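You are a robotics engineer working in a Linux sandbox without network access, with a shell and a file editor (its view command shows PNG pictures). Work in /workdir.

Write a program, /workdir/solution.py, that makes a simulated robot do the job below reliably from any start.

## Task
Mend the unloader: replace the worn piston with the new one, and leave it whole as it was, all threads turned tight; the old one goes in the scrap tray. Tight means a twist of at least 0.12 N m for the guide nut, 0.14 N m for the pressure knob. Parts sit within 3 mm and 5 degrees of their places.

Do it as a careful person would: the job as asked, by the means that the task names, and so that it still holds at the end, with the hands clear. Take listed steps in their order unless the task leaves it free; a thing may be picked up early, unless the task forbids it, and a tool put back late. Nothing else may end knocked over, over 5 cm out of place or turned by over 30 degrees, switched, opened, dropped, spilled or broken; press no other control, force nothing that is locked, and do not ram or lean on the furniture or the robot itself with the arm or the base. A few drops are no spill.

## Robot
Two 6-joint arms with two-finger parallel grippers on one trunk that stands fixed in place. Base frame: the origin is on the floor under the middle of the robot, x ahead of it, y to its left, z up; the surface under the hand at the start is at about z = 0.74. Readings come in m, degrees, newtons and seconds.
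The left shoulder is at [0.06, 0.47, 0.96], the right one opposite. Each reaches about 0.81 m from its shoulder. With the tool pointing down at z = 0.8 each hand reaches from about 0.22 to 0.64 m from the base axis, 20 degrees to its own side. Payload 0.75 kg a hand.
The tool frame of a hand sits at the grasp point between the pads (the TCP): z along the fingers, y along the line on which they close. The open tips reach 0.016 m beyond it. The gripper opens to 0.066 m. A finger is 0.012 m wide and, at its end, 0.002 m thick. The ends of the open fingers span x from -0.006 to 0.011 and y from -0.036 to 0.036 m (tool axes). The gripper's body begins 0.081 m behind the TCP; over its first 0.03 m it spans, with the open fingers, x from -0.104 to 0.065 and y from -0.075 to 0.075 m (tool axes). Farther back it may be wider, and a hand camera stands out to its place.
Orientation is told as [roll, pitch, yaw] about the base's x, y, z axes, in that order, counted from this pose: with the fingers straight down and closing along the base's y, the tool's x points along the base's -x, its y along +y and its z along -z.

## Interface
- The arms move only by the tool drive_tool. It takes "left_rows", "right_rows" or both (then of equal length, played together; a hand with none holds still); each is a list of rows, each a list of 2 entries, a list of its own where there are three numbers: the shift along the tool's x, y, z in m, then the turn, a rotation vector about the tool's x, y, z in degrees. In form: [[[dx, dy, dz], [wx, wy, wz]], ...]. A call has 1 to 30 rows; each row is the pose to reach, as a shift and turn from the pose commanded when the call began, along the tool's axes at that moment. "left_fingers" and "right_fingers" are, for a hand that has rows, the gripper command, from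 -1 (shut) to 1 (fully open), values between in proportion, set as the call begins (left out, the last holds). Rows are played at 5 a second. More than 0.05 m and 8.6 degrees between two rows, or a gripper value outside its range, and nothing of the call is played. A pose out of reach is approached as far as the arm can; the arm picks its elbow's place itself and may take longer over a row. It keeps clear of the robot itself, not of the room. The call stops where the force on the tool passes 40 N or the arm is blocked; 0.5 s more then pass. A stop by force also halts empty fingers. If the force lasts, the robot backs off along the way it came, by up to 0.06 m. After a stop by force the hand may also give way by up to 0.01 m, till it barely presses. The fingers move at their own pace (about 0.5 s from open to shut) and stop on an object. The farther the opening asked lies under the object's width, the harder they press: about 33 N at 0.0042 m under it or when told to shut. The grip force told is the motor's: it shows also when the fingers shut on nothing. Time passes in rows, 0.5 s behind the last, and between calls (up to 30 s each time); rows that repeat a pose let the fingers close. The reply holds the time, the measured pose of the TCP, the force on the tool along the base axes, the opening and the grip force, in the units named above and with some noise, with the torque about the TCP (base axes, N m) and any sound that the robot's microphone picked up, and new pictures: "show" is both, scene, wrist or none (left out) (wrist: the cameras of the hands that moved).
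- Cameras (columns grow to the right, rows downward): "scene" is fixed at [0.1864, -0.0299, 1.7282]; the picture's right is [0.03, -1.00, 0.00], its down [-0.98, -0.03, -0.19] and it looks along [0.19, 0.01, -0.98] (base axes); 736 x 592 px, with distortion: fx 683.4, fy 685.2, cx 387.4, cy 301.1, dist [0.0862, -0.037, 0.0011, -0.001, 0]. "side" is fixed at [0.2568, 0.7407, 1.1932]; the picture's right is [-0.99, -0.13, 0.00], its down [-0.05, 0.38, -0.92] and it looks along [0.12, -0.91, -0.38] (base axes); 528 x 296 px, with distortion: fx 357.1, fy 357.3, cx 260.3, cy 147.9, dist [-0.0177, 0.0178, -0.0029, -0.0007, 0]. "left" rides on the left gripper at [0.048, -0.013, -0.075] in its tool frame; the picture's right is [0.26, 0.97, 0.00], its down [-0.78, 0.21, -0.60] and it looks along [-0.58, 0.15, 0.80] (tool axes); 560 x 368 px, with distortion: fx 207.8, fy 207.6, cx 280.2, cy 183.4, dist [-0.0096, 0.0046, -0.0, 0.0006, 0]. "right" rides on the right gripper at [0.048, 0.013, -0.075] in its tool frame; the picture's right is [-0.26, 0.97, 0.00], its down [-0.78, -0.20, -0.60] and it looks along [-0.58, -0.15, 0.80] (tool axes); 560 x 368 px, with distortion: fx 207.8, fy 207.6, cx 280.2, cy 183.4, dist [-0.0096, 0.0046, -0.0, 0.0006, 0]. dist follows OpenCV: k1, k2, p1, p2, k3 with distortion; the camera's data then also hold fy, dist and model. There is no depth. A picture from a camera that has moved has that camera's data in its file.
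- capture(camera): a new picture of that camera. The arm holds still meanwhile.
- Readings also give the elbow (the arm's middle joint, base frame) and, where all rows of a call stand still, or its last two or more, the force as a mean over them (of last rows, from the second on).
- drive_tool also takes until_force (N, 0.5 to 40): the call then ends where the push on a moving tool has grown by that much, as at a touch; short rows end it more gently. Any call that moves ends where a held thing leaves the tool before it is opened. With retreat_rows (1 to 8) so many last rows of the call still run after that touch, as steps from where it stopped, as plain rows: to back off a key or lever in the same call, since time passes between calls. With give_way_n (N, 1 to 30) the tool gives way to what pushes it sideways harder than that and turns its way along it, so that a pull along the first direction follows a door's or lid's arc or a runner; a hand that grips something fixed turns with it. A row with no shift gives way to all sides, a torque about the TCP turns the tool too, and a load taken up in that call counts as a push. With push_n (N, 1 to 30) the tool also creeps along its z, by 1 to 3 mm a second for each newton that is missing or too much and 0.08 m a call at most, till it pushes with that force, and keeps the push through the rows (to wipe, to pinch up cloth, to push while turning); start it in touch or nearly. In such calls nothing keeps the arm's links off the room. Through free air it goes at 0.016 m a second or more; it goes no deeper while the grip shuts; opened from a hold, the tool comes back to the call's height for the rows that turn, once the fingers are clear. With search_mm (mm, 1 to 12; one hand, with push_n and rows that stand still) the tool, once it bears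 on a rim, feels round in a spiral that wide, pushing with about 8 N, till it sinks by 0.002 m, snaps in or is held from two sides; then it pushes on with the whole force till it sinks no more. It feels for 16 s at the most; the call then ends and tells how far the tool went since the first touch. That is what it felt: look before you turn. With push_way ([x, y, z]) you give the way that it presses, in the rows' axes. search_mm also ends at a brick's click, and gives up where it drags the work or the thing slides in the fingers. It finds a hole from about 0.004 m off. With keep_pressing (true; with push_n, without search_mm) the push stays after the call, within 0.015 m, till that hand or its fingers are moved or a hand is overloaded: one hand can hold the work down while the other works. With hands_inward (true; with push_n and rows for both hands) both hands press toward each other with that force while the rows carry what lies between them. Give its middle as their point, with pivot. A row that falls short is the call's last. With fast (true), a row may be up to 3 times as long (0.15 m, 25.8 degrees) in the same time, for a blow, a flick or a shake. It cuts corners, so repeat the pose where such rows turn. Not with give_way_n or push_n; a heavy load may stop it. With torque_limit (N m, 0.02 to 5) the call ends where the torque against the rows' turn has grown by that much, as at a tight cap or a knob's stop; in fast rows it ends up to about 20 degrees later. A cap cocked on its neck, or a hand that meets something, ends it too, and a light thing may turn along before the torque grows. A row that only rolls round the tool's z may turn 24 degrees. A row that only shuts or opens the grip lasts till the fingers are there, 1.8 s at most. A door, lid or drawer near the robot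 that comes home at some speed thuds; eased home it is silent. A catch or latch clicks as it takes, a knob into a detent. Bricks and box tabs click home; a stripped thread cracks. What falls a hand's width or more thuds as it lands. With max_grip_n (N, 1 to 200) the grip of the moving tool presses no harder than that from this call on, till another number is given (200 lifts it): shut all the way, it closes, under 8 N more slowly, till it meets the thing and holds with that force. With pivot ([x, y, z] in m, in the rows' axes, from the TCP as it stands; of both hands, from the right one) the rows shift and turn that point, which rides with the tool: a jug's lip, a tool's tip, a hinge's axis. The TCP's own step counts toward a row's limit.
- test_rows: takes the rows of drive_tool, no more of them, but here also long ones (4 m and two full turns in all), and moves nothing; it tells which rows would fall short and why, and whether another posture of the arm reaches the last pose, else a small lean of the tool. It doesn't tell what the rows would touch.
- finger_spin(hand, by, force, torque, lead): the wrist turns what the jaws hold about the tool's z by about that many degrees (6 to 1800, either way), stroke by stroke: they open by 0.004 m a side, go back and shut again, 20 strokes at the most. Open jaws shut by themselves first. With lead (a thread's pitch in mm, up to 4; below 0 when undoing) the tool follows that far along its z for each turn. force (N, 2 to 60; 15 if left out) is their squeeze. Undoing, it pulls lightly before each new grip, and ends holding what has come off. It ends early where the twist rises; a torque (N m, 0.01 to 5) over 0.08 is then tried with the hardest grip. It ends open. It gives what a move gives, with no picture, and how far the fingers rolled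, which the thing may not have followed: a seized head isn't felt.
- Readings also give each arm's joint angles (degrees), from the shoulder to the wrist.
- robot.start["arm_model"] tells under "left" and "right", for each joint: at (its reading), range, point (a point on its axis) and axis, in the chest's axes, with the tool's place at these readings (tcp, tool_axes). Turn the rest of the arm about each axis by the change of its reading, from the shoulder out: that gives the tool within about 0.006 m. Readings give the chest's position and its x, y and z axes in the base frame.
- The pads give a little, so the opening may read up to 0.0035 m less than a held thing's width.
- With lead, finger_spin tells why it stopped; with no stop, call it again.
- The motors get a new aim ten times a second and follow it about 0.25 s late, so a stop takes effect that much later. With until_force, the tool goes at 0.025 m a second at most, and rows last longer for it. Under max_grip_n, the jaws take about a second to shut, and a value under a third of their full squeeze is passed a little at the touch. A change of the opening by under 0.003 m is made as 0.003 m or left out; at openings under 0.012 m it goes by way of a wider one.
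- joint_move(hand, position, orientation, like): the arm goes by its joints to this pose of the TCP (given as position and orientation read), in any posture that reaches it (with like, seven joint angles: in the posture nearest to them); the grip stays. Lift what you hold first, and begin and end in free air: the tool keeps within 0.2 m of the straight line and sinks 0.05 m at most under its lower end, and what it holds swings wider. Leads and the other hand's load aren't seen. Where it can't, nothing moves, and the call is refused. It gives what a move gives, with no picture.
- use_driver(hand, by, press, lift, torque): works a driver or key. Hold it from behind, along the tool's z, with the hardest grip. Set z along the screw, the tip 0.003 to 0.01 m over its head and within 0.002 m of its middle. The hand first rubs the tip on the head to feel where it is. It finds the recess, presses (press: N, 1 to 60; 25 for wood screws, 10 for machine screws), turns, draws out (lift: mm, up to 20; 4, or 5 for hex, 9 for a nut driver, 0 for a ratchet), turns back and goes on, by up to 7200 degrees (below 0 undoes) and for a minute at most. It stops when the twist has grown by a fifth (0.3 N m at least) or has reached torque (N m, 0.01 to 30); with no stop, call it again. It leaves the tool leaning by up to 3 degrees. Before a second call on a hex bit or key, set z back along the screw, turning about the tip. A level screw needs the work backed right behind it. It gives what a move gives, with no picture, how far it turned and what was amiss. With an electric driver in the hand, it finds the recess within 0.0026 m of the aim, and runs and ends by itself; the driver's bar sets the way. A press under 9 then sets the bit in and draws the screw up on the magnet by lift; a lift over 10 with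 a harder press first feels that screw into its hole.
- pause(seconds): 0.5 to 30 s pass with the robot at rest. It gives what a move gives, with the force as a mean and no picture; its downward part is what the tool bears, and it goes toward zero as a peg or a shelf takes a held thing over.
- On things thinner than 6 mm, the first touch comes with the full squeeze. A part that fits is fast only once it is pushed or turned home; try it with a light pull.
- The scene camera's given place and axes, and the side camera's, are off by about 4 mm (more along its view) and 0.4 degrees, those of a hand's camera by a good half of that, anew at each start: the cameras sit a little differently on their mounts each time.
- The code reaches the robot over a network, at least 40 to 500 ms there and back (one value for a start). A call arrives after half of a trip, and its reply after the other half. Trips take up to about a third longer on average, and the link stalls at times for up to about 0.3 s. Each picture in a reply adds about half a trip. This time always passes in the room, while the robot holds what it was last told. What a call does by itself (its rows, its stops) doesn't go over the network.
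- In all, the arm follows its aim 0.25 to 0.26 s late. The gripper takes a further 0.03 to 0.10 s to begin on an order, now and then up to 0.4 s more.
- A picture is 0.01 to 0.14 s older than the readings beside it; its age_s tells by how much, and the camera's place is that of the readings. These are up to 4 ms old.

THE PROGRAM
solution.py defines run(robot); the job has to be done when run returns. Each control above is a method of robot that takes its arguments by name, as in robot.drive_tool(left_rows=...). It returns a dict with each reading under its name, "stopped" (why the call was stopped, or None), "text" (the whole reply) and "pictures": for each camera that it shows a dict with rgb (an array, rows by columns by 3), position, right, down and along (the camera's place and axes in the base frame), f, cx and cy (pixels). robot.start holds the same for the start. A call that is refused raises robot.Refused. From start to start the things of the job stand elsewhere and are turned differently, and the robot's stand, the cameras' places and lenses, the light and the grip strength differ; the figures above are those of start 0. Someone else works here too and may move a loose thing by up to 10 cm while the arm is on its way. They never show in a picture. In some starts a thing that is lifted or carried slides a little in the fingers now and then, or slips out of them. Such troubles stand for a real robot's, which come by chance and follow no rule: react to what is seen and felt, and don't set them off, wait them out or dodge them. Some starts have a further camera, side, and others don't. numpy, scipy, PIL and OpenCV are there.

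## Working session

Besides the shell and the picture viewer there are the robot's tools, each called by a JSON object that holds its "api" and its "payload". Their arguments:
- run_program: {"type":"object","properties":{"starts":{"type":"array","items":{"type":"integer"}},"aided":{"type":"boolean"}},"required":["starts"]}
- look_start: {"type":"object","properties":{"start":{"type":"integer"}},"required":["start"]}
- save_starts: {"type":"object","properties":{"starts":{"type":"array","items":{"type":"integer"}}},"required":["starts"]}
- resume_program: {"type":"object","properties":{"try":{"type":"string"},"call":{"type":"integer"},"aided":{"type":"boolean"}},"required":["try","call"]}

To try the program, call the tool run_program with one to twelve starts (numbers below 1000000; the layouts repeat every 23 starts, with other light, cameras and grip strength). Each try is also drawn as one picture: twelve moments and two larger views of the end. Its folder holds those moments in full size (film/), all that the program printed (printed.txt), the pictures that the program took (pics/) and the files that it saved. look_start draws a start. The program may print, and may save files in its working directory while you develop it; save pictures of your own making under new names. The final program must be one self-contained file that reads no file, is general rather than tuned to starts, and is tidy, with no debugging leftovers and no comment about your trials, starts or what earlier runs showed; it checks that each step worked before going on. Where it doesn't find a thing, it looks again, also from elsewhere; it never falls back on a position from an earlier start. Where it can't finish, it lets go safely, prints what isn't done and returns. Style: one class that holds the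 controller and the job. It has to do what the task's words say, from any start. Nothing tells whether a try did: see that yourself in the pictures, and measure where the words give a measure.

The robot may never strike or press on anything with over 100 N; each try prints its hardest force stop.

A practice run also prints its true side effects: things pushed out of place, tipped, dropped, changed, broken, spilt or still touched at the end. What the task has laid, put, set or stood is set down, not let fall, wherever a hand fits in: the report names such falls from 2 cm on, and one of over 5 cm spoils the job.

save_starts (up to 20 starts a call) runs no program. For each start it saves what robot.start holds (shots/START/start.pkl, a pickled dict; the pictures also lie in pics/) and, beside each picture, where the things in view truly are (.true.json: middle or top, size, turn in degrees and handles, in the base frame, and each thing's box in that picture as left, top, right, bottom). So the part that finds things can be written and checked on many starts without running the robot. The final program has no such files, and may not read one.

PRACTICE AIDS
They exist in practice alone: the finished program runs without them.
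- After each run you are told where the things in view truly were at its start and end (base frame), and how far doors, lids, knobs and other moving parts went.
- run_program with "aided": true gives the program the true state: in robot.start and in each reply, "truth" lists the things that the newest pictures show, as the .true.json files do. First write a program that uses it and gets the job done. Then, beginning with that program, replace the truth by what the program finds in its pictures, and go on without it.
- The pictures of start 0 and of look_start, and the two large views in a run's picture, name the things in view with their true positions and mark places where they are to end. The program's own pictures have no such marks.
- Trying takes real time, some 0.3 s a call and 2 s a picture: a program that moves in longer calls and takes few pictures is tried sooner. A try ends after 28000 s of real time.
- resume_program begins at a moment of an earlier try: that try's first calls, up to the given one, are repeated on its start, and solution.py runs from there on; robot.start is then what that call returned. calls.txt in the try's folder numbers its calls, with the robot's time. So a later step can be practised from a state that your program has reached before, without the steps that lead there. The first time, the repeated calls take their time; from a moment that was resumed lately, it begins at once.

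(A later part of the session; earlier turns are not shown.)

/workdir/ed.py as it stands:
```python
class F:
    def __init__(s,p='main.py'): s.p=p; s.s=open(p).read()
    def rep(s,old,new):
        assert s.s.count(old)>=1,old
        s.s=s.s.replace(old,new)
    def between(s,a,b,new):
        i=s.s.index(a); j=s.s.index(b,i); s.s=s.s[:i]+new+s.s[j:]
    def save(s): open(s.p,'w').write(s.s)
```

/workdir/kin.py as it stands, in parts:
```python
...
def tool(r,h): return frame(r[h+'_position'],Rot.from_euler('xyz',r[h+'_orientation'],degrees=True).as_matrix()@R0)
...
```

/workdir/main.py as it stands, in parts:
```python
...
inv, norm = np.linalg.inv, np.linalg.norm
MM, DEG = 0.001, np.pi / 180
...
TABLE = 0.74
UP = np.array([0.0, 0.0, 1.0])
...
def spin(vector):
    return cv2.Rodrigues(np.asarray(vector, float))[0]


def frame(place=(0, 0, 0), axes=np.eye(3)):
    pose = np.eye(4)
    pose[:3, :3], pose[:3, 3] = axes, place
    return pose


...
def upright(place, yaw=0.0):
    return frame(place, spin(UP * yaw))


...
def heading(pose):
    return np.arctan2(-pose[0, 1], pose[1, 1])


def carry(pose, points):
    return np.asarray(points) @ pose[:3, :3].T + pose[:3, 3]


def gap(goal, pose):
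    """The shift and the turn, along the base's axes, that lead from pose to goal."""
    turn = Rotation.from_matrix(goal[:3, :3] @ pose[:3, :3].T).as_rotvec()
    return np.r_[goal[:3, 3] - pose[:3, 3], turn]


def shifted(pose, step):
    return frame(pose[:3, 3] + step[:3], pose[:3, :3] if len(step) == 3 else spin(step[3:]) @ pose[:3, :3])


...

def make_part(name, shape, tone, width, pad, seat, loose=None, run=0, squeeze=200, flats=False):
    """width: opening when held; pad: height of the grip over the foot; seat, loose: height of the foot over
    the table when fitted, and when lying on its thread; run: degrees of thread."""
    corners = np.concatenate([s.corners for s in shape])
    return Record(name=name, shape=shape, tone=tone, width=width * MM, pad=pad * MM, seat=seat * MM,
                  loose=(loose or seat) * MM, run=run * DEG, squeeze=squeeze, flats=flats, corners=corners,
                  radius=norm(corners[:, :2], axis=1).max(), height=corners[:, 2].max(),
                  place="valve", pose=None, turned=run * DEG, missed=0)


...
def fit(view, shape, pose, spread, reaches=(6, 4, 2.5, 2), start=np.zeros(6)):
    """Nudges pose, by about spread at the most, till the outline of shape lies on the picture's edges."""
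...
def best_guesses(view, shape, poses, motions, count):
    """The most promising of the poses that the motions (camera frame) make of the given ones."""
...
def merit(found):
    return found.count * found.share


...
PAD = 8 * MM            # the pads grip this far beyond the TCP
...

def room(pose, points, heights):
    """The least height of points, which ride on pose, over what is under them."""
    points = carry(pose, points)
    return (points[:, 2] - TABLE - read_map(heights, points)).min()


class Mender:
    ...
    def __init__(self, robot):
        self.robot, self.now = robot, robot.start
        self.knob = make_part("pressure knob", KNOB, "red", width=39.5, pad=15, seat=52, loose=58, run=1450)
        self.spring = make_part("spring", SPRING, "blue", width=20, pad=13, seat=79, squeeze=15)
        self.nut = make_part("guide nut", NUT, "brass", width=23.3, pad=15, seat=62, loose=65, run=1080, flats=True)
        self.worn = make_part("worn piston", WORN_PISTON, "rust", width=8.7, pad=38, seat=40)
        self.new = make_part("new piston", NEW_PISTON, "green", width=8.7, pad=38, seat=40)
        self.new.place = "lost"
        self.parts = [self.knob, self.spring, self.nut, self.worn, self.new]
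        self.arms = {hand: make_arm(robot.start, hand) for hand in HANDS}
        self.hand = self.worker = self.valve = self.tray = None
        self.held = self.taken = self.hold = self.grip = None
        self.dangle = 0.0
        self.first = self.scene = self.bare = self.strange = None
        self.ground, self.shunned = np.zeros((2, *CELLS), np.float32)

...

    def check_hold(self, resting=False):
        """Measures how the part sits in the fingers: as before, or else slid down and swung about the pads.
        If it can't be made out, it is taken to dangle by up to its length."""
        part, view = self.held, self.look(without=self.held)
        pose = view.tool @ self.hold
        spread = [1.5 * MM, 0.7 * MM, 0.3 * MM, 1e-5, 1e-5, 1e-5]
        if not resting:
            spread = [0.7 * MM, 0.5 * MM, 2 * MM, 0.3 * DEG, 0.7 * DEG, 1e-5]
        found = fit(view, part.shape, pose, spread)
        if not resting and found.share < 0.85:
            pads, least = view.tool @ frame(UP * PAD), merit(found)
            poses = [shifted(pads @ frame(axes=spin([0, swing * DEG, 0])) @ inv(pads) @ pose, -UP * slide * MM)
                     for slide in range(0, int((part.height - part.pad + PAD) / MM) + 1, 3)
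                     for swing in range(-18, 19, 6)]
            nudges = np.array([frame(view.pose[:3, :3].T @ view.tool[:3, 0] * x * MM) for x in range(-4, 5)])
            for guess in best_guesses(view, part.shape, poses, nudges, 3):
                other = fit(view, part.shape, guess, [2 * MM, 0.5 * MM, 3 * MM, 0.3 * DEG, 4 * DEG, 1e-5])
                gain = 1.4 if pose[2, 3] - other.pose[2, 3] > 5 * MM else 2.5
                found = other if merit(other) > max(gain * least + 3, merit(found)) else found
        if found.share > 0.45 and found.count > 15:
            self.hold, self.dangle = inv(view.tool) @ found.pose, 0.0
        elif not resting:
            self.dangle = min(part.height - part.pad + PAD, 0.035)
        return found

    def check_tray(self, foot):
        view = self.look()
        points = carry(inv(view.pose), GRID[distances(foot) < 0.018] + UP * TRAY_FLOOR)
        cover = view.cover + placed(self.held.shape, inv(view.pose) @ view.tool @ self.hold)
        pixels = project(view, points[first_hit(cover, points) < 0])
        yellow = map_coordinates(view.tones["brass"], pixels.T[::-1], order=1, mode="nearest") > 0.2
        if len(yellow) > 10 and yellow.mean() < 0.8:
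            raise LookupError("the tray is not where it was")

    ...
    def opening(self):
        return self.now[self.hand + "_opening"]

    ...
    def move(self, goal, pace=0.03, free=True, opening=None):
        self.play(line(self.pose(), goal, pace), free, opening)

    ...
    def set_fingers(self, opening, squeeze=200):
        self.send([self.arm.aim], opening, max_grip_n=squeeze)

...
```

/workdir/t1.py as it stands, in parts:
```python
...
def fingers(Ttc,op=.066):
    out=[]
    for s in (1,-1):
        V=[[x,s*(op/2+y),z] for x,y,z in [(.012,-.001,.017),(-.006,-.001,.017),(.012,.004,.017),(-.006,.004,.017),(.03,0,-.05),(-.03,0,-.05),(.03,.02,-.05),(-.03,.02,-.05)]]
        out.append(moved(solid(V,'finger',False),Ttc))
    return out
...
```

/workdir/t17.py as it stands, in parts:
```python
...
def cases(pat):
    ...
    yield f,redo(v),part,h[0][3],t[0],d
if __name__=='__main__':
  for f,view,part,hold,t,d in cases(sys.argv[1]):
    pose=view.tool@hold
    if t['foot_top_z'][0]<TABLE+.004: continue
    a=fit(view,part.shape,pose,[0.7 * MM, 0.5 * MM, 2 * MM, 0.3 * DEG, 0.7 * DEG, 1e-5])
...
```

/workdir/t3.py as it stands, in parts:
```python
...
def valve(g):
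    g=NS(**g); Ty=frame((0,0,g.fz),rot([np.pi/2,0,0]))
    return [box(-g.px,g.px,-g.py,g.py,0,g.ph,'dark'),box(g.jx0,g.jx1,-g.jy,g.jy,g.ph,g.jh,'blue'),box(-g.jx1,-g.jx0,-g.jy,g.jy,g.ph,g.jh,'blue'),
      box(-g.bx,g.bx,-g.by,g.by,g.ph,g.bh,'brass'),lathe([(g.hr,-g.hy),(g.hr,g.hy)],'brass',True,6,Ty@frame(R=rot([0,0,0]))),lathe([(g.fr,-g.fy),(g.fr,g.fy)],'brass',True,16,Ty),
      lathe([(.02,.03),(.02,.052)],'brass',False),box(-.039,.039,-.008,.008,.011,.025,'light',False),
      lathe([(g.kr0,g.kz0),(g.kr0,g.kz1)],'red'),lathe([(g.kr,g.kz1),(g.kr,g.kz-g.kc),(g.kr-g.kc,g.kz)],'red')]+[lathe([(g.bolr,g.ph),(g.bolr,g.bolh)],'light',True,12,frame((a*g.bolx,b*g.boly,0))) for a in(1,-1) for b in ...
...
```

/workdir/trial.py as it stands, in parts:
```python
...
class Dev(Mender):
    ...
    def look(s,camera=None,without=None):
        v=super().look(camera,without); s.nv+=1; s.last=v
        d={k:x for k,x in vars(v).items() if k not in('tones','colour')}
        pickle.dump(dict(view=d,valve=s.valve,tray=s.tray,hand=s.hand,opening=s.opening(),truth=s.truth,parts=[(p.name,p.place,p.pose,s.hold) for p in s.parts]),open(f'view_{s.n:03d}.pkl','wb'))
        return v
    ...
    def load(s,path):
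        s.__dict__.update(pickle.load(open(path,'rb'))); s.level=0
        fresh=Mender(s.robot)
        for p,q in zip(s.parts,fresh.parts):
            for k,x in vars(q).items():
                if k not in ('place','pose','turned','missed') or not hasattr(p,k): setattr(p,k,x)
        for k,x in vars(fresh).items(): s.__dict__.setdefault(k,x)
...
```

{"api": "resume_program", "payload": {"try": "036_start117", "call": 127, "aided": true}}

```text
start 117: the program ran to its end; ended at 251 s after 9 calls; force stops 0; side effects: ul guide is still touched; picture: runs/037_start117/film.png
truly, at the start (base frame, m): new piston middle [0.411, -0.188, 0.772], turned 72.0 degrees; pressure knob middle [0.44, 0.03, 0.825], turned -90.0 degrees; scrap tray top [0.352, 0.17, 0.744], turned -65.0 degrees; scrap tray middle [0.352, 0.17, 0.753], turned -65.0 degrees; piston collar middle [0.38, -0.135, 0.747], turned -90.0 degrees; brush strip middle [0.41, -0.312, 0.758], turned 0.0 degrees; brush strip middle [0.41, -0.362, 0.758], turned 0.0 degrees; leaflet middle [0.628, 0.109, 0.873], turned -84.0 degrees
truly, at the end (base frame, m): new piston middle [0.411, -0.188, 0.772], turned 72.0 degrees; valve spring middle [0.486, 0.138, 0.756], turned -59.0 degrees; guide nut middle [0.439, 0.031, 0.824], turned 24.0 degrees; pressure knob middle [0.314, 0.009, 0.773], turned 106.0 degrees; worn piston middle [0.439, 0.031, 0.812], turned -89.0 degrees; scrap tray top [0.352, 0.17, 0.744], turned -65.0 degrees; scrap tray middle [0.352, 0.17, 0.753], turned -65.0 degrees; leaflet middle [0.628, 0.109, 0.873], turned -84.0 degrees; piston collar middle [0.38, -0.135, 0.747], turned -90.0 degrees; brush strip middle [0.41, -0.412, 0.758], turned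 0.0 degrees; brush strip middle [0.41, -0.462, 0.758], turned 0.0 degrees; brush strip middle [0.41, -0.362, 0.758], turned 0.0 degrees; brush strip middle [0.41, -0.312, 0.758], turned 0.0 degrees
start tcp [-2.3  0.6 90.7] tilt [-0.3  0.2] yaw -67 j6 16 el 38 open 23.0/34N Fz -2 Mz 0.02 F [12.6, -14.6, -2.0] J [49.0, 58.6, 0.0, 38.1, -0.6, 85.3, -15.8] None
[-1.  1.] yaw 24.0 tilt 0 z [67. 84.]
up tcp [-1.9  0.9 90.5] tilt [-0.3  0.1] yaw -67 j6 16 el 38 open 23.0/33N Fz -4 Mz 0.04 F [16.0, -17.7, -3.9] J [48.9, 58.5, 0.0, 38.3, -0.5, 85.1, -15.8] None
[0. 0.] yaw 24.0 tilt 0 z [67. 84.]
up tcp [-2.2  2.  93.5] tilt [-0.6  0.5] yaw -67 j6 16 el 38 open 23.0/34N Fz -5 Mz -0.01 F [0.8, -1.7, -5.0] J [48.9, 58.5, 0.0, 37.7, -0.5, 86.1, -15.9] None
[-1.  1.] yaw 24.0 tilt 0 z [70. 87.]
up tcp [-2.4  1.9 97.3] tilt [-0.7  0.5] yaw -67 j6 16 el 37 open 23.0/33N Fz -6 Mz 0.00 F [1.6, -2.0, -5.5] J [48.9, 58.5, 0.0, 37.0, -0.5, 87.0, -15.9] None
[-1.  1.] yaw 24.0 tilt 0 z [74. 91.]
up tcp [-2.5  2.1 99.3] tilt [-0.7  0.5] yaw -67 j6 16 el 37 open 23.0/33N Fz -5 Mz -0.02 F [11.1, -12.1, -4.9] J [48.9, 58.3, 0.0, 37.0, -0.5, 87.2, -15.9] None
[-1.  1.] yaw 24.0 tilt 0 z [76. 93.]
```

{"api": "resume_program", "payload": {"try": "036_start117", "call": 138, "aided": true}}

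```text
start 117: the program ran to its end; ended at 269 s after 1 calls; force stops 0; side effects: none; picture: runs/038_start117/film.png
truly, at the start (base frame, m): new piston middle [0.411, -0.188, 0.772], turned 72.0 degrees; pressure knob middle [0.44, 0.03, 0.825], turned -90.0 degrees; scrap tray top [0.352, 0.17, 0.744], turned -65.0 degrees; scrap tray middle [0.352, 0.17, 0.753], turned -65.0 degrees; piston collar middle [0.38, -0.135, 0.747], turned -90.0 degrees; brush strip middle [0.41, -0.312, 0.758], turned 0.0 degrees; brush strip middle [0.41, -0.362, 0.758], turned 0.0 degrees; leaflet middle [0.628, 0.109, 0.873], turned -84.0 degrees
truly, at the end (base frame, m): new piston middle [0.411, -0.188, 0.772], turned 72.0 degrees; valve spring middle [0.486, 0.138, 0.756], turned -59.0 degrees; guide nut middle [0.44, 0.03, 0.813], turned -20.0 degrees; pressure knob middle [0.314, 0.009, 0.773], turned 106.0 degrees; leaflet middle [0.628, 0.109, 0.873], turned -84.0 degrees; scrap tray middle [0.352, 0.17, 0.753], turned -65.0 degrees; piston collar middle [0.38, -0.135, 0.747], turned -90.0 degrees; brush strip middle [0.41, -0.412, 0.758], turned 0.0 degrees; brush strip middle [0.41, -0.462, 0.758], turned 0.0 degrees; brush strip middle [0.41, -0.362, 0.758], turned 0.0 degrees; brush strip middle [0.41, -0.312, 0.758], turned 0.0 degrees
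start tcp [14.5 15.9 91.5] tilt [0.1 0.8] yaw -95 j6 45 el 38 open 0.0/26N Fz -1 Mz 0.02 F [-8.4, 8.8, -0.6] J [47.0, 58.5, 0.0, 38.0, -1.3, 85.5, -45.3] stopped in row 5 (left hand): the held thing left the tool; the commanded pose is now the measured one
[0. 0.] yaw -20.0 tilt 0 z [65. 82.]
```

{"api": "resume_program", "payload": {"try": "036_start117", "call": 140, "aided": true}}

```text
start 117: the program ran to its end; ended at 273 s after 1 calls; force stops 0; side effects: ul worn is still touched; picture: runs/039_start117/film.png
truly, at the start (base frame, m): new piston middle [0.411, -0.188, 0.772], turned 72.0 degrees; pressure knob middle [0.44, 0.03, 0.825], turned -90.0 degrees; scrap tray top [0.352, 0.17, 0.744], turned -65.0 degrees; scrap tray middle [0.352, 0.17, 0.753], turned -65.0 degrees; piston collar middle [0.38, -0.135, 0.747], turned -90.0 degrees; brush strip middle [0.41, -0.312, 0.758], turned 0.0 degrees; brush strip middle [0.41, -0.362, 0.758], turned 0.0 degrees; leaflet middle [0.628, 0.109, 0.873], turned -84.0 degrees
truly, at the end (base frame, m): new piston middle [0.411, -0.188, 0.772], turned 72.0 degrees; valve spring middle [0.486, 0.138, 0.756], turned -59.0 degrees; guide nut middle [0.44, 0.03, 0.814], turned -3.0 degrees; pressure knob middle [0.314, 0.009, 0.773], turned 106.0 degrees; worn piston middle [0.44, 0.03, 0.812], turned -89.0 degrees; leaflet middle [0.628, 0.109, 0.873], turned -84.0 degrees; scrap tray middle [0.352, 0.17, 0.753], turned -65.0 degrees; piston collar middle [0.38, -0.135, 0.747], turned -90.0 degrees; brush strip middle [0.41, -0.412, 0.758], turned 0.0 degrees; brush strip middle [0.41, -0.462, 0.758], turned 0.0 degrees; brush strip middle [0.41, -0.362, 0.758], turned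 0.0 degrees; brush strip middle [0.41, -0.312, 0.758], turned 0.0 degrees
start tcp [24.5 15.2 95.4] tilt [ 1.5 -0.6] yaw 149 j6 162 el 37 open 40.3/1N Fz 5 Mz 0.40 F [12.8, -12.3, 4.6] J [46.4, 58.5, 0.0, 37.3, -1.4, 84.2, -162.4] None
[0. 0.] yaw -3.0 tilt 0 z [65. 82.]
```

```bash
cd /workdir && python - <<'EOF'
from ed import F
f=F()
f.rep('''        part.pose = upright(self.valve[:3, 3] + UP * z, heading(self.pose()))
''','''        part.pose = upright(self.valve[:3, 3] + UP * z, heading(self.pose()))
        if norm(gap(part.pose, self.pose() @ frame(UP * PAD))[:2]) > 6 * MM:
            raise LookupError(f"the fingers came off the {part.name}")
''')
f.rep('''        elif self.now[self.hand + "_grip_force"] > 3:
''','''        elif self.now[self.hand + "_grip_force"] > 3 and self.opening() > 4 * MM:
''')
f.between('''        elif part.run:
            self.move(shifted(tool, UP * 8''','''        move.hold = self.hold''','''        elif part.run and not self.comes_free(tool):
            self.held, part.place, part.turned = None, "valve", 100 * DEG
            self.set_fingers(move.opening)
            raise LookupError(f"the {part.name} is still on its thread")
''')
f.rep('''    def shut_on(self, part, move, squeeze):''','''    def comes_free(self, tool):
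        """Whether the held part follows a light pull upwards from the pose tool."""
        for pull in (8, 15):
            self.move(shifted(tool, UP * pull * MM), free=False)
            if self.pose()[2, 3] > tool[2, 3] + 3.5 * MM:
                return True
        self.move(tool, free=False)
        return False

    def shut_on(self, part, move, squeeze):''')
f.save()
EOF
cat > t30.py <<'EOF'
# all hold checks: narrow and wide fits against the truth
from t17 import *
from multiprocessing import Pool
def one(pat):
  out=[]
  for f,view,part,hold,t,d in cases(pat):
    if len(view.cover)<5 or t['foot_top_z'][0]<TABLE+.004 or d['opening']<.005: continue
    pose=view.tool@hold
    a=fit(view,part.shape,pose,[0.7 * MM, 0.5 * MM, 2 * MM, 0.3 * DEG, 0.7 * DEG, 1e-5]); bs=[]
    if a.share<.85:
      pads=view.tool@frame(UP*PAD)
      poses=[shifted(pads @ frame(axes=spin([0, swing * DEG, 0])) @ inv(pads) @ pose, -UP * slide * MM) for slide in range(0, int((part.height - part.pad + PAD) / MM) + 1, 3) for swing in range(-18, 19, 6)]
      nudges = np.array([frame(view.pose[:3, :3].T @ view.tool[:3, 0] * x * MM) for x in range(-4, 5)])
      bs=[fit(view, part.shape, g, [2 * MM, 0.5 * MM, 3 * MM, 0.3 * DEG, 4 * DEG, 1e-5]) for g in best_guesses(view, part.shape, poses, nudges, 3)]
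    def s(x): return dict(n=x.count,share=x.share,m=merit(x),dz=(carry(x.pose,part.corners)[:,2].min()-t['foot_top_z'][0])*1e3,tilt=np.degrees(np.arccos(min(1,x.pose[2,2]))),slide=(pose[2,3]-x.pose[2,3])*1e3)
    out.append((f[5:-4].replace('start','').replace('/view',''),part.name[:5],t['tilt'],s(a),[s(b) for b in bs]))
  return out
if __name__=='__main__':
  pats=[p[5:] for a in sys.argv[1:] for p in sorted(glob.glob('runs/'+a))]
  R=sum(Pool(2).map(one,pats),[]); pickle.dump(R,open('holds.pkl','wb')); print(len(R))
EOF
cat > t31.py <<'EOF'
import pickle,numpy as np
R=pickle.load(open('holds.pkl','rb'))
def s(x): return 'n%3d %.2f m%3.0f dz%5.1f t%4.1f sl%4.0f'%(x['n'],x['share'],x['m'],x['dz'],x['tilt'],x['slide'])
for name in ('press','sprin','guide','worn ','new p'):
    A=np.array([[r[3]['share'],r[3]['n'],r[3]['dz']] for r in R if r[1]==name]); print(name,len(A),'share',np.percentile(A[:,0],[2,10,50]).round(2),'n',np.percentile(A[:,1],[2,10,50]),'dz',np.percentile(A[:,2],[2,50,98]).round(1))
for f,name,tilt,a,bs in R:
    best=a
    for b in bs:
        gain=1.4 if b['slide']>5 else 2.5
        if b['m']>max(gain*a['m']+3,best['m']): best=b
    if best is not a or abs(a['dz'])>5 or a['share']<.45: print(f,name,'T',tilt,'|',s(a),'|',s(max(bs,key=lambda b:b['m'])) if bs else '','SW' if best is not a else '')
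EOF
time python t30.py '03[456]*' '02[68]*' && python t31.py | head -70
```

```text
492
press 114 share [0.62 0.67 0.79] n [75.26 81.3  97.  ] dz [-1.5 -0.7  0.2]
sprin 114 share [0.54 0.79 0.86] n [24.26 33.   38.5 ] dz [-1.1  0.1  1.9]
guide 130 share [0.49 0.53 0.67] n [37.  40.  55.5] dz [-2.  -0.1  6.2]
worn  58 share [0.15 0.27 0.46] n [ 9.  13.7 23. ] dz [-9.7 -1.8 14.2]
new p 76 share [0.42 0.56 0.68] n [27. 32. 43.] dz [-2.  -1.2  7.5]
034_101_122 worn  T 1 | n 22 0.44 m 10 dz -1.3 t 0.3 sl   2 | n 45 0.75 m 34 dz -1.5 t 4.0 sl   1 SW
034_101_126 worn  T 4 | n 22 0.39 m  8 dz -0.9 t 0.6 sl  -0 | n 51 1.00 m 51 dz -0.8 t 5.7 sl  -1 SW
035_105_145 worn  T 2 | n  4 0.10 m  0 dz 16.3 t 0.2 sl   0 | n 22 0.42 m  9 dz  8.5 t17.4 sl   6 SW
035_105_147 worn  T 2 | n 11 0.28 m  3 dz 16.9 t 0.3 sl  -1 | n 37 0.51 m 19 dz -6.1 t18.2 sl  20 SW
035_105_150 worn  T 19 | n 19 0.26 m  5 dz -3.5 t 0.7 sl  -0 | n 38 1.00 m 38 dz -1.5 t19.4 sl  -5 SW
035_105_268 sprin T 0 | n 15 0.35 m  5 dz 22.7 t 0.1 sl  -1 | n 48 0.96 m 46 dz  1.3 t 1.5 sl  20 SW
035_111_067 sprin T 0 | n 27 0.60 m 16 dz  0.9 t 0.1 sl   1 | n 44 0.98 m 43 dz -2.8 t 4.9 sl   4 SW
035_111_142 new p T 0 | n 32 0.41 m 13 dz 10.5 t 0.4 sl   2 | n 64 0.68 m 44 dz  1.4 t 2.1 sl  11 SW
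035_112_146 worn  T 0 | n 18 0.45 m  8 dz -2.2 t 0.2 sl   1 | n 31 0.54 m 17 dz -6.5 t11.7 sl   4 SW
035_112_148 worn  T 1 | n 27 0.47 m 13 dz -9.3 t15.0 sl  -0 | n 32 0.60 m 19 dz -8.5 t12.2 sl  -1 
035_112_150 worn  T 0 | n 31 0.54 m 17 dz -9.8 t14.4 sl   0 | n 36 0.49 m 18 dz -8.0 t22.8 sl  -3 
035_112_154 worn  T 13 | n 17 0.29 m  5 dz -6.1 t 0.7 sl  -0 | n 38 0.93 m 35 dz -5.3 t10.7 sl  -2 SW
036_116_129 worn  T 1 | n 19 0.42 m  8 dz -0.8 t 0.2 sl   1 | n 37 0.66 m 24 dz -2.7 t 6.7 sl   2 SW
036_116_133 worn  T 6 | n 20 0.36 m  7 dz -0.8 t 0.1 sl   0 | n 45 1.00 m 45 dz -1.3 t 6.9 sl  -0 SW
036_117_189 worn  T 1 | n  9 0.26 m  2 dz -1.7 t 0.1 sl   2 | n 31 0.48 m 15 dz -7.5 t20.8 sl   5 SW
036_117_191 worn  T 1 | n 25 0.40 m 10 dz -7.5 t20.8 sl  -0 | n 23 0.34 m  8 dz-10.3 t27.7 sl   2 
036_117_193 worn  T 0 | n 17 0.27 m  5 dz -7.9 t20.9 sl   1 | n 36 0.51 m 19 dz-19.0 t19.7 sl  12 SW
036_117_196 worn  T 19 | n  9 0.13 m  1 dz-15.0 t 0.4 sl  -1 | n 14 0.35 m  5 dz-13.6 t17.7 sl  -5 
036_118_081 sprin T 0 | n 25 0.54 m 14 dz  1.5 t 0.0 sl   0 | n 42 0.91 m 38 dz  0.6 t 5.7 sl   0 SW
036_118_186 guide T 1 | n 27 0.44 m 12 dz -0.2 t 0.3 sl  -0 | n 23 0.37 m  9 dz -4.7 t17.6 sl   2 
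036_120_130 worn  T 0 | n 14 0.37 m  5 dz -2.6 t 0.4 sl   2 | n 31 0.58 m 18 dz -1.7 t 6.3 sl   0 SW
036_120_134 worn  T 6 | n 13 0.25 m  3 dz  0.3 t 0.1 sl   0 | n 38 1.00 m 38 dz -1.7 t 6.8 sl   1 SW
036_122_130 worn  T 1 | n 18 0.43 m  8 dz -1.2 t 0.2 sl   1 | n 40 0.68 m 27 dz -1.0 t 6.4 sl  -0 SW
036_122_134 worn  T 6 | n 22 0.39 m  9 dz  1.4 t 0.2 sl   0 | n 41 1.00 m 41 dz -0.1 t 7.3 sl   1 SW
036_125_126 worn  T 0 | n 16 0.36 m  6 dz -2.0 t 0.1 sl   2 | n 30 0.53 m 16 dz -1.2 t 5.3 sl   0 
036_126_132 worn  T 0 | n 21 0.37 m  8 dz -1.4 t 0.4 sl   0 | n 37 0.63 m 23 dz -3.7 t 6.2 sl   2 SW
036_126_137 worn  T 6 | n 32 0.54 m 17 dz -1.3 t 0.5 sl   0 | n 53 1.00 m 53 dz -1.5 t 6.4 sl  -0 SW
036_129_112 worn  T 1 | n 18 0.47 m  9 dz -1.2 t 0.2 sl   2 | n 32 0.62 m 20 dz -1.5 t 7.0 sl   1 SW
036_129_114 worn  T 0 | n 32 0.63 m 20 dz -9.5 t11.5 sl  -0 | n 39 0.67 m 26 dz -8.1 t14.6 sl  -2 
036_129_118 worn  T 11 | n 18 0.35 m  6 dz -5.1 t 0.1 sl  -0 | n 39 0.97 m 38 dz -4.3 t 8.4 sl  -2 SW
036_131_116 worn  T 0 | n 16 0.37 m  6 dz -0.9 t 0.2 sl   1 | n 31 0.63 m 20 dz -4.9 t 5.0 sl   4 SW
036_131_118 worn  T 0 | n 20 0.41 m  8 dz -4.7 t 4.6 sl  -0 | n 37 0.60 m 22 dz -4.9 t10.7 sl  -1 
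036_131_120 worn  T 0 | n 24 0.49 m 12 dz -5.5 t 5.0 sl  -0 | n 26 0.51 m 13 dz -5.5 t 6.0 sl  -0 
036_131_123 worn  T 5 | n 23 0.47 m 11 dz -3.0 t 0.1 sl   0 | n 45 1.00 m 45 dz -4.5 t 3.2 sl   1 SW
026_1_070 sprin T 1 | n 18 0.40 m  7 dz 16.4 t 0.1 sl  -1 | n 43 0.88 m 38 dz -3.0 t 2.6 sl  18 SW
026_1_117 worn  T 0 | n 11 0.26 m  3 dz -0.3 t 0.4 sl   0 | n 36 0.68 m 24 dz -8.7 t11.2 sl   7 SW
026_1_119 worn  T 0 | n 24 0.44 m 10 dz -7.9 t11.4 sl  -0 | n 33 0.57 m 19 dz -9.7 t14.9 sl   1 
026_1_121 worn  T 0 | n 24 0.45 m 11 dz -8.4 t11.5 sl  -0 | n 50 0.63 m 32 dz -4.9 t23.7 sl  -5 SW
026_1_124 worn  T 23 | n 22 0.27 m  6 dz -3.5 t 0.4 sl   0 | n 39 1.00 m 39 dz -1.0 t22.1 sl  -6 SW
026_1_141 new p T 1 | n 26 0.43 m 11 dz -0.8 t 0.4 sl   0 | n 37 0.44 m 16 dz -1.4 t 6.1 sl  -0 
026_1_184 guide T 90 | n 60 0.67 m 40 dz  5.0 t91.3 sl  -0 | n 61 0.68 m 41 dz  6.4 t90.0 sl  -1 
026_1_188 guide T 88 | n 63 0.72 m 46 dz  5.5 t90.0 sl  -0 | n 63 0.73 m 46 dz  5.5 t90.6 sl  -0 
026_1_198 guide T 90 | n 62 0.67 m 42 dz  5.5 t89.4 sl   0 | n 68 0.75 m 51 dz  4.0 t92.5 sl   1 
026_1_200 guide T 91 | n 65 0.70 m 45 dz  5.8 t90.4 sl  -0 | n 68 0.74 m 50 dz  5.3 t91.8 sl   0 
026_1_211 guide T 90 | n 65 0.71 m 46 dz  7.5 t89.6 sl   0 | n 65 0.73 m 47 dz  4.1 t91.7 sl   3 
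026_1_213 guide T 90 | n 63 0.70 m 44 dz  6.7 t90.1 sl   0 | n 67 0.76 m 51 dz  4.9 t91.4 sl   2 
026_1_224 guide T 89 | n 71 0.77 m 55 dz  6.3 t89.4 sl  -0 | n 67 0.73 m 49 dz  6.0 t91.0 sl  -0 
026_1_226 guide T 90 | n 64 0.70 m 45 dz  6.1 t90.2 sl  -0 | n 67 0.74 m 50 dz  5.6 t91.1 sl   0 
026_1_250 guide T 90 | n 65 0.71 m 46 dz  5.1 t89.7 sl  -0 | n 72 0.77 m 55 dz  3.9 t92.6 sl   1 
026_1_252 guide T 91 | n 72 0.79 m 57 dz  5.2 t90.5 sl   0 | n 70 0.75 m 53 dz  4.6 t92.2 sl   0 
026_1_262 guide T 90 | n 64 0.69 m 44 dz  5.0 t89.5 sl  -0 | n 67 0.72 m 48 dz  3.6 t92.7 sl   1 
026_1_264 guide T 91 | n 67 0.72 m 48 dz  5.2 t90.1 sl  -0 | n 69 0.72 m 50 dz  4.8 t92.2 sl  -0 
026_1_274 guide T 90 | n 68 0.74 m 50 dz  5.3 t89.6 sl  -0 | n 68 0.76 m 51 dz  3.8 t93.0 sl   1 
026_1_276 guide T 91 | n 75 0.83 m 62 dz  6.1 t90.4 sl  -0 | n 65 0.73 m 47 dz  5.9 t91.9 sl  -0 
026_7_117 worn  T 1 | n 23 0.56 m 13 dz -0.9 t 0.1 sl   0 | n 42 1.00 m 42 dz -1.2 t 1.4 sl   0 SW
028_1_111 worn  T 0 | n 14 0.31 m  4 dz  0.8 t 0.4 sl   0 | n 37 0.69 m 25 dz -5.5 t 9.7 sl   5 SW
028_1_113 worn  T 0 | n 32 0.62 m 20 dz -6.3 t 9.3 sl   0 | n 36 0.60 m 22 dz -7.2 t13.1 sl   0 
028_1_116 worn  T 9 | n 18 0.33 m  6 dz -3.0 t 0.3 sl   0 | n 44 1.00 m 44 dz -3.9 t 7.2 sl  -0 SW
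028_1_130 new p T 1 | n  0 0.00 m  0 dz 23.5 t 0.4 sl  -0 | n 53 0.67 m 36 dz  2.7 t 1.9 sl  21 SW
real	1m20.397s
user	2m32.661s
sys	0m0.452s
```

```bash
cd /workdir && python - <<'EOF'
from ed import F
f=F()
f.between('    def check_hold(','    def check_tray(','''    def check_hold(self, resting=False):
        """Measures how the part sits in the fingers. If it can't be made out, it is taken to dangle from them."""
        part, view = self.held, self.look(without=self.held)
        pose = view.tool @ self.hold
        if resting:
            found = fit(view, part.shape, pose, [1.5 * MM, 0.7 * MM, 0.3 * MM, 1e-5, 1e-5, 1e-5])
        else:
            found = fit_held(view, part, pose)
        if found.share > 0.45 and found.count > 15:
            self.hold, self.dangle = inv(view.tool) @ found.pose, 0.0
        elif not resting:
            self.dangle = min(part.height - part.pad + PAD, 0.035)
        return found

''')
f.rep('''def room(pose, points, heights):''','''def fit_held(view, part, pose):
    """Fits a held part as at pose, or else slid down in the fingers, or else also swung about the pads."""
    found = fit(view, part.shape, pose, [0.7 * MM, 0.5 * MM, 2 * MM, 0.3 * DEG, 0.7 * DEG, 1e-5])
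    pads = view.tool @ frame(UP * PAD)
    nudges = np.array([frame(view.pose[:3, :3].T @ view.tool[:3, 0] * x * MM) for x in range(-4, 5)])
    for swings, play, gain in (([0], 0.7, 1.4), (range(-18, 19, 6), 4, 1.8)):
        if found.share > 0.85:
            break
        poses = [shifted(pads @ frame(axes=spin([0, swing * DEG, 0])) @ inv(pads) @ pose, -UP * slide)
                 for slide in np.arange(0, part.height - part.pad + PAD, 3 * MM) for swing in swings]
        fits = [fit(view, part.shape, guess, [2 * MM, 0.5 * MM, 3 * MM, 0.3 * DEG, play * DEG, 1e-5])
                for guess in best_guesses(view, part.shape, poses, nudges, 3)]
        better = [one for one in fits if one.share > part.crisp and merit(one) > gain * merit(found) + 3]
        found = max(better, key=merit, default=found)
    return found


def room(pose, points, heights):''')
f.rep('''squeeze=200, flats=False):
    """width: opening when held; pad: height of the grip over the foot; seat, loose: height of the foot over
    the table when fitted, and when lying on its thread; run: degrees of thread."""''','''squeeze=200, flats=False, crisp=0.55):
    """width: opening when held; pad: height of the grip over the foot; seat, loose: height of the foot over
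    the table when fitted, and when lying on its thread; run: degrees of thread; crisp: the share of its outline
    that has to show before it is believed to have slid in the fingers."""''')
f.rep("flats=flats, corners=corners,\n                  radius=","flats=flats, crisp=crisp,\n                  corners=corners, radius=")
f.rep('''"rust", width=8.7, pad=38, seat=40)''','''"rust", width=8.7, pad=38, seat=40, crisp=0.8)''')
f.save()
EOF
cat > t30.py <<'EOF'
# all hold checks against the truth
from t17 import *
from multiprocessing import Pool
def one(pat):
  out=[]
  for f,view,part,hold,t,d in cases(pat):
    if len(view.cover)<5 or t['foot_top_z'][0]<TABLE+.004 or d['opening']<.005: continue
    pose=view.tool@hold; x=fit_held(view,part,pose)
    out.append(dict(f=f[5:-4].replace('start','').replace('/view',''),name=part.name[:5],T=t['tilt'],n=x.count,share=x.share,dz=(carry(x.pose,part.corners)[:,2].min()-t['foot_top_z'][0])*1e3,tilt=np.degrees(np.arccos(min(1,x.pose[2,2]))),slide=(pose[2,3]-x.pose[2,3])*1e3))
  return out
if __name__=='__main__':
  pats=[p[5:] for a in sys.argv[1:] for p in sorted(glob.glob('runs/'+a))]
  R=sum(Pool(2).map(one,pats),[]); print(len(R))
  for r in R:
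    if r['T']<80 and (abs(r['dz'])>4 or abs(r['T']-r['tilt'])>3.5 or r['slide']>5 or r['share']<.45): print('%(f)s %(name)s T%(T)d n%(n)d %(share).2f dz %(dz).1f t %(tilt).1f sl %(slide).0f'%r)
EOF
python t30.py '03[456]*' '02[68]*' | head -60
```

```text
492
034_101_122 worn  T1 n22 0.44 dz -1.3 t 0.3 sl 2
034_101_170 guide T5 n47 0.58 dz 2.0 t 0.2 sl 2
035_105_145 worn  T2 n4 0.10 dz 16.3 t 0.2 sl 0
035_105_147 worn  T2 n11 0.28 dz 16.9 t 0.3 sl -1
035_105_268 sprin T0 n50 1.00 dz 1.3 t 0.4 sl 21
035_111_069 sprin T0 n44 0.94 dz -4.6 t 9.7 sl -0
035_111_072 sprin T10 n40 0.91 dz 0.6 t 0.3 sl -1
035_111_142 new p T0 n61 0.68 dz -0.5 t 0.5 sl 13
035_112_148 worn  T1 n27 0.47 dz -9.3 t 15.0 sl -0
035_112_150 worn  T0 n31 0.54 dz -9.8 t 14.4 sl 0
035_112_154 worn  T13 n38 0.93 dz -5.3 t 10.7 sl -2
036_116_116 guide T7 n84 0.92 dz 2.1 t 0.5 sl 2
036_116_129 worn  T1 n19 0.42 dz -0.8 t 0.2 sl 1
036_117_189 worn  T1 n9 0.26 dz -1.7 t 0.1 sl 2
036_117_191 worn  T1 n25 0.40 dz -7.5 t 20.8 sl -0
036_117_193 worn  T0 n17 0.27 dz -7.9 t 20.9 sl 1
036_117_196 worn  T19 n9 0.13 dz -15.0 t 0.4 sl -1
036_118_186 guide T1 n27 0.44 dz -0.2 t 0.3 sl -0
036_120_130 worn  T0 n14 0.37 dz -2.6 t 0.4 sl 2
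036_121_176 guide T4 n55 0.65 dz 0.3 t 0.4 sl 1
036_121_178 guide T4 n58 0.68 dz 0.4 t 0.4 sl 0
036_122_130 worn  T1 n18 0.43 dz -1.2 t 0.2 sl 1
036_125_126 worn  T0 n16 0.36 dz -2.0 t 0.1 sl 2
036_126_132 worn  T0 n21 0.37 dz -1.4 t 0.4 sl 0
036_126_134 worn  T0 n29 0.51 dz -3.6 t 6.2 sl -0
036_126_137 worn  T6 n46 0.84 dz 1.8 t 0.4 sl -3
036_129_114 worn  T0 n32 0.63 dz -9.5 t 11.5 sl -0
036_129_118 worn  T11 n39 0.97 dz -4.3 t 8.4 sl -2
036_131_116 worn  T0 n16 0.37 dz -0.9 t 0.2 sl 1
036_131_118 worn  T0 n20 0.41 dz -4.7 t 4.6 sl -0
036_131_120 worn  T0 n35 0.81 dz -10.6 t 4.7 sl 5
036_131_123 worn  T5 n42 0.98 dz -7.1 t 1.0 sl 4
026_1_070 sprin T1 n47 0.96 dz -0.2 t 0.0 sl 16
026_1_117 worn  T0 n11 0.26 dz -0.3 t 0.4 sl 0
026_1_119 worn  T0 n24 0.44 dz -7.9 t 11.4 sl -0
026_1_121 worn  T0 n24 0.45 dz -8.4 t 11.5 sl -0
026_1_141 new p T1 n26 0.43 dz -0.8 t 0.4 sl 0
026_7_117 worn  T1 n42 1.00 dz -4.2 t 0.4 sl 3
028_1_111 worn  T0 n14 0.31 dz 0.8 t 0.4 sl 0
028_1_113 worn  T0 n32 0.62 dz -6.3 t 9.3 sl 0
028_1_130 new p T1 n49 0.64 dz -0.4 t 0.3 sl 24
028_1_136 new p T2 n50 0.62 dz 4.4 t 0.6 sl -1
```

```bash
cd /workdir && ls && cat dev_solution.py && wc -l main.py && cat sm.sh lg.sh
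```

```text
__pycache__
core.py
dev.py
dev_solution.py
dl.sh
e1.py
e10.py
e11.py
e12.py
e2.py
e3.py
e4.py
e5.py
e6.py
e7.py
e8.py
e9.py
ed.py
holds.pkl
kin.py
lab.py
lg.sh
main.py
main_v1.py
main_v2.py
main_v3.py
mklab.sh
p1.py
pics
probe.py
runs
shots
sm.sh
solution.py
start0
t1.py
t10.py
t11.py
t12.py
t13.py
t14.py
t15.py
t16.py
t17.py
t18.py
t19.py
t2.py
t20.py
t21.py
t22.py
t23.py
t24.py
t25.py
t26.py
t27.py
t28.py
t29.py
t3.py
t30.py
t31.py
t4.py
t5.py
t6.py
t7.py
t8.py
t9.py
tools.py
trial.py
trk.py
v
views.pkl
views2.pkl
import sys
sys.path.insert(0,'/workdir')
from trial import run
1482 main.py
#!/bin/bash
# summary of troubles in runs
for d in runs/$1*; do echo "== $d $(tail -1 $d/dev.txt)"; grep -E "!! " $d/dev.txt | grep -v -E "!! (bring|fit_part|take_off|put|insert|travel|settle|lift|search|make_room)" | cut -c1-150; done
#!/bin/bash
# usage lg.sh run from to
awk -v a=${2:-0} -v b=${3:-9999} '{n=$1; gsub(/\[/,"",n); if (n+0>=a && n+0<=b) print}' runs/$1/dev.txt | grep -v -E "hardest at [0-9]+ N$" | grep -v -E "${4:-travel|settle|regrip|sight_valve| put | bring \(| > |plan}" | sed -E 's/tilt \[[^]]*\] //; s/ j6 [-0-9]+ el [0-9]+//; s/ +/ /g; s/ Mz [-.0-9]+//' | cut -c1-${5:-190}
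```

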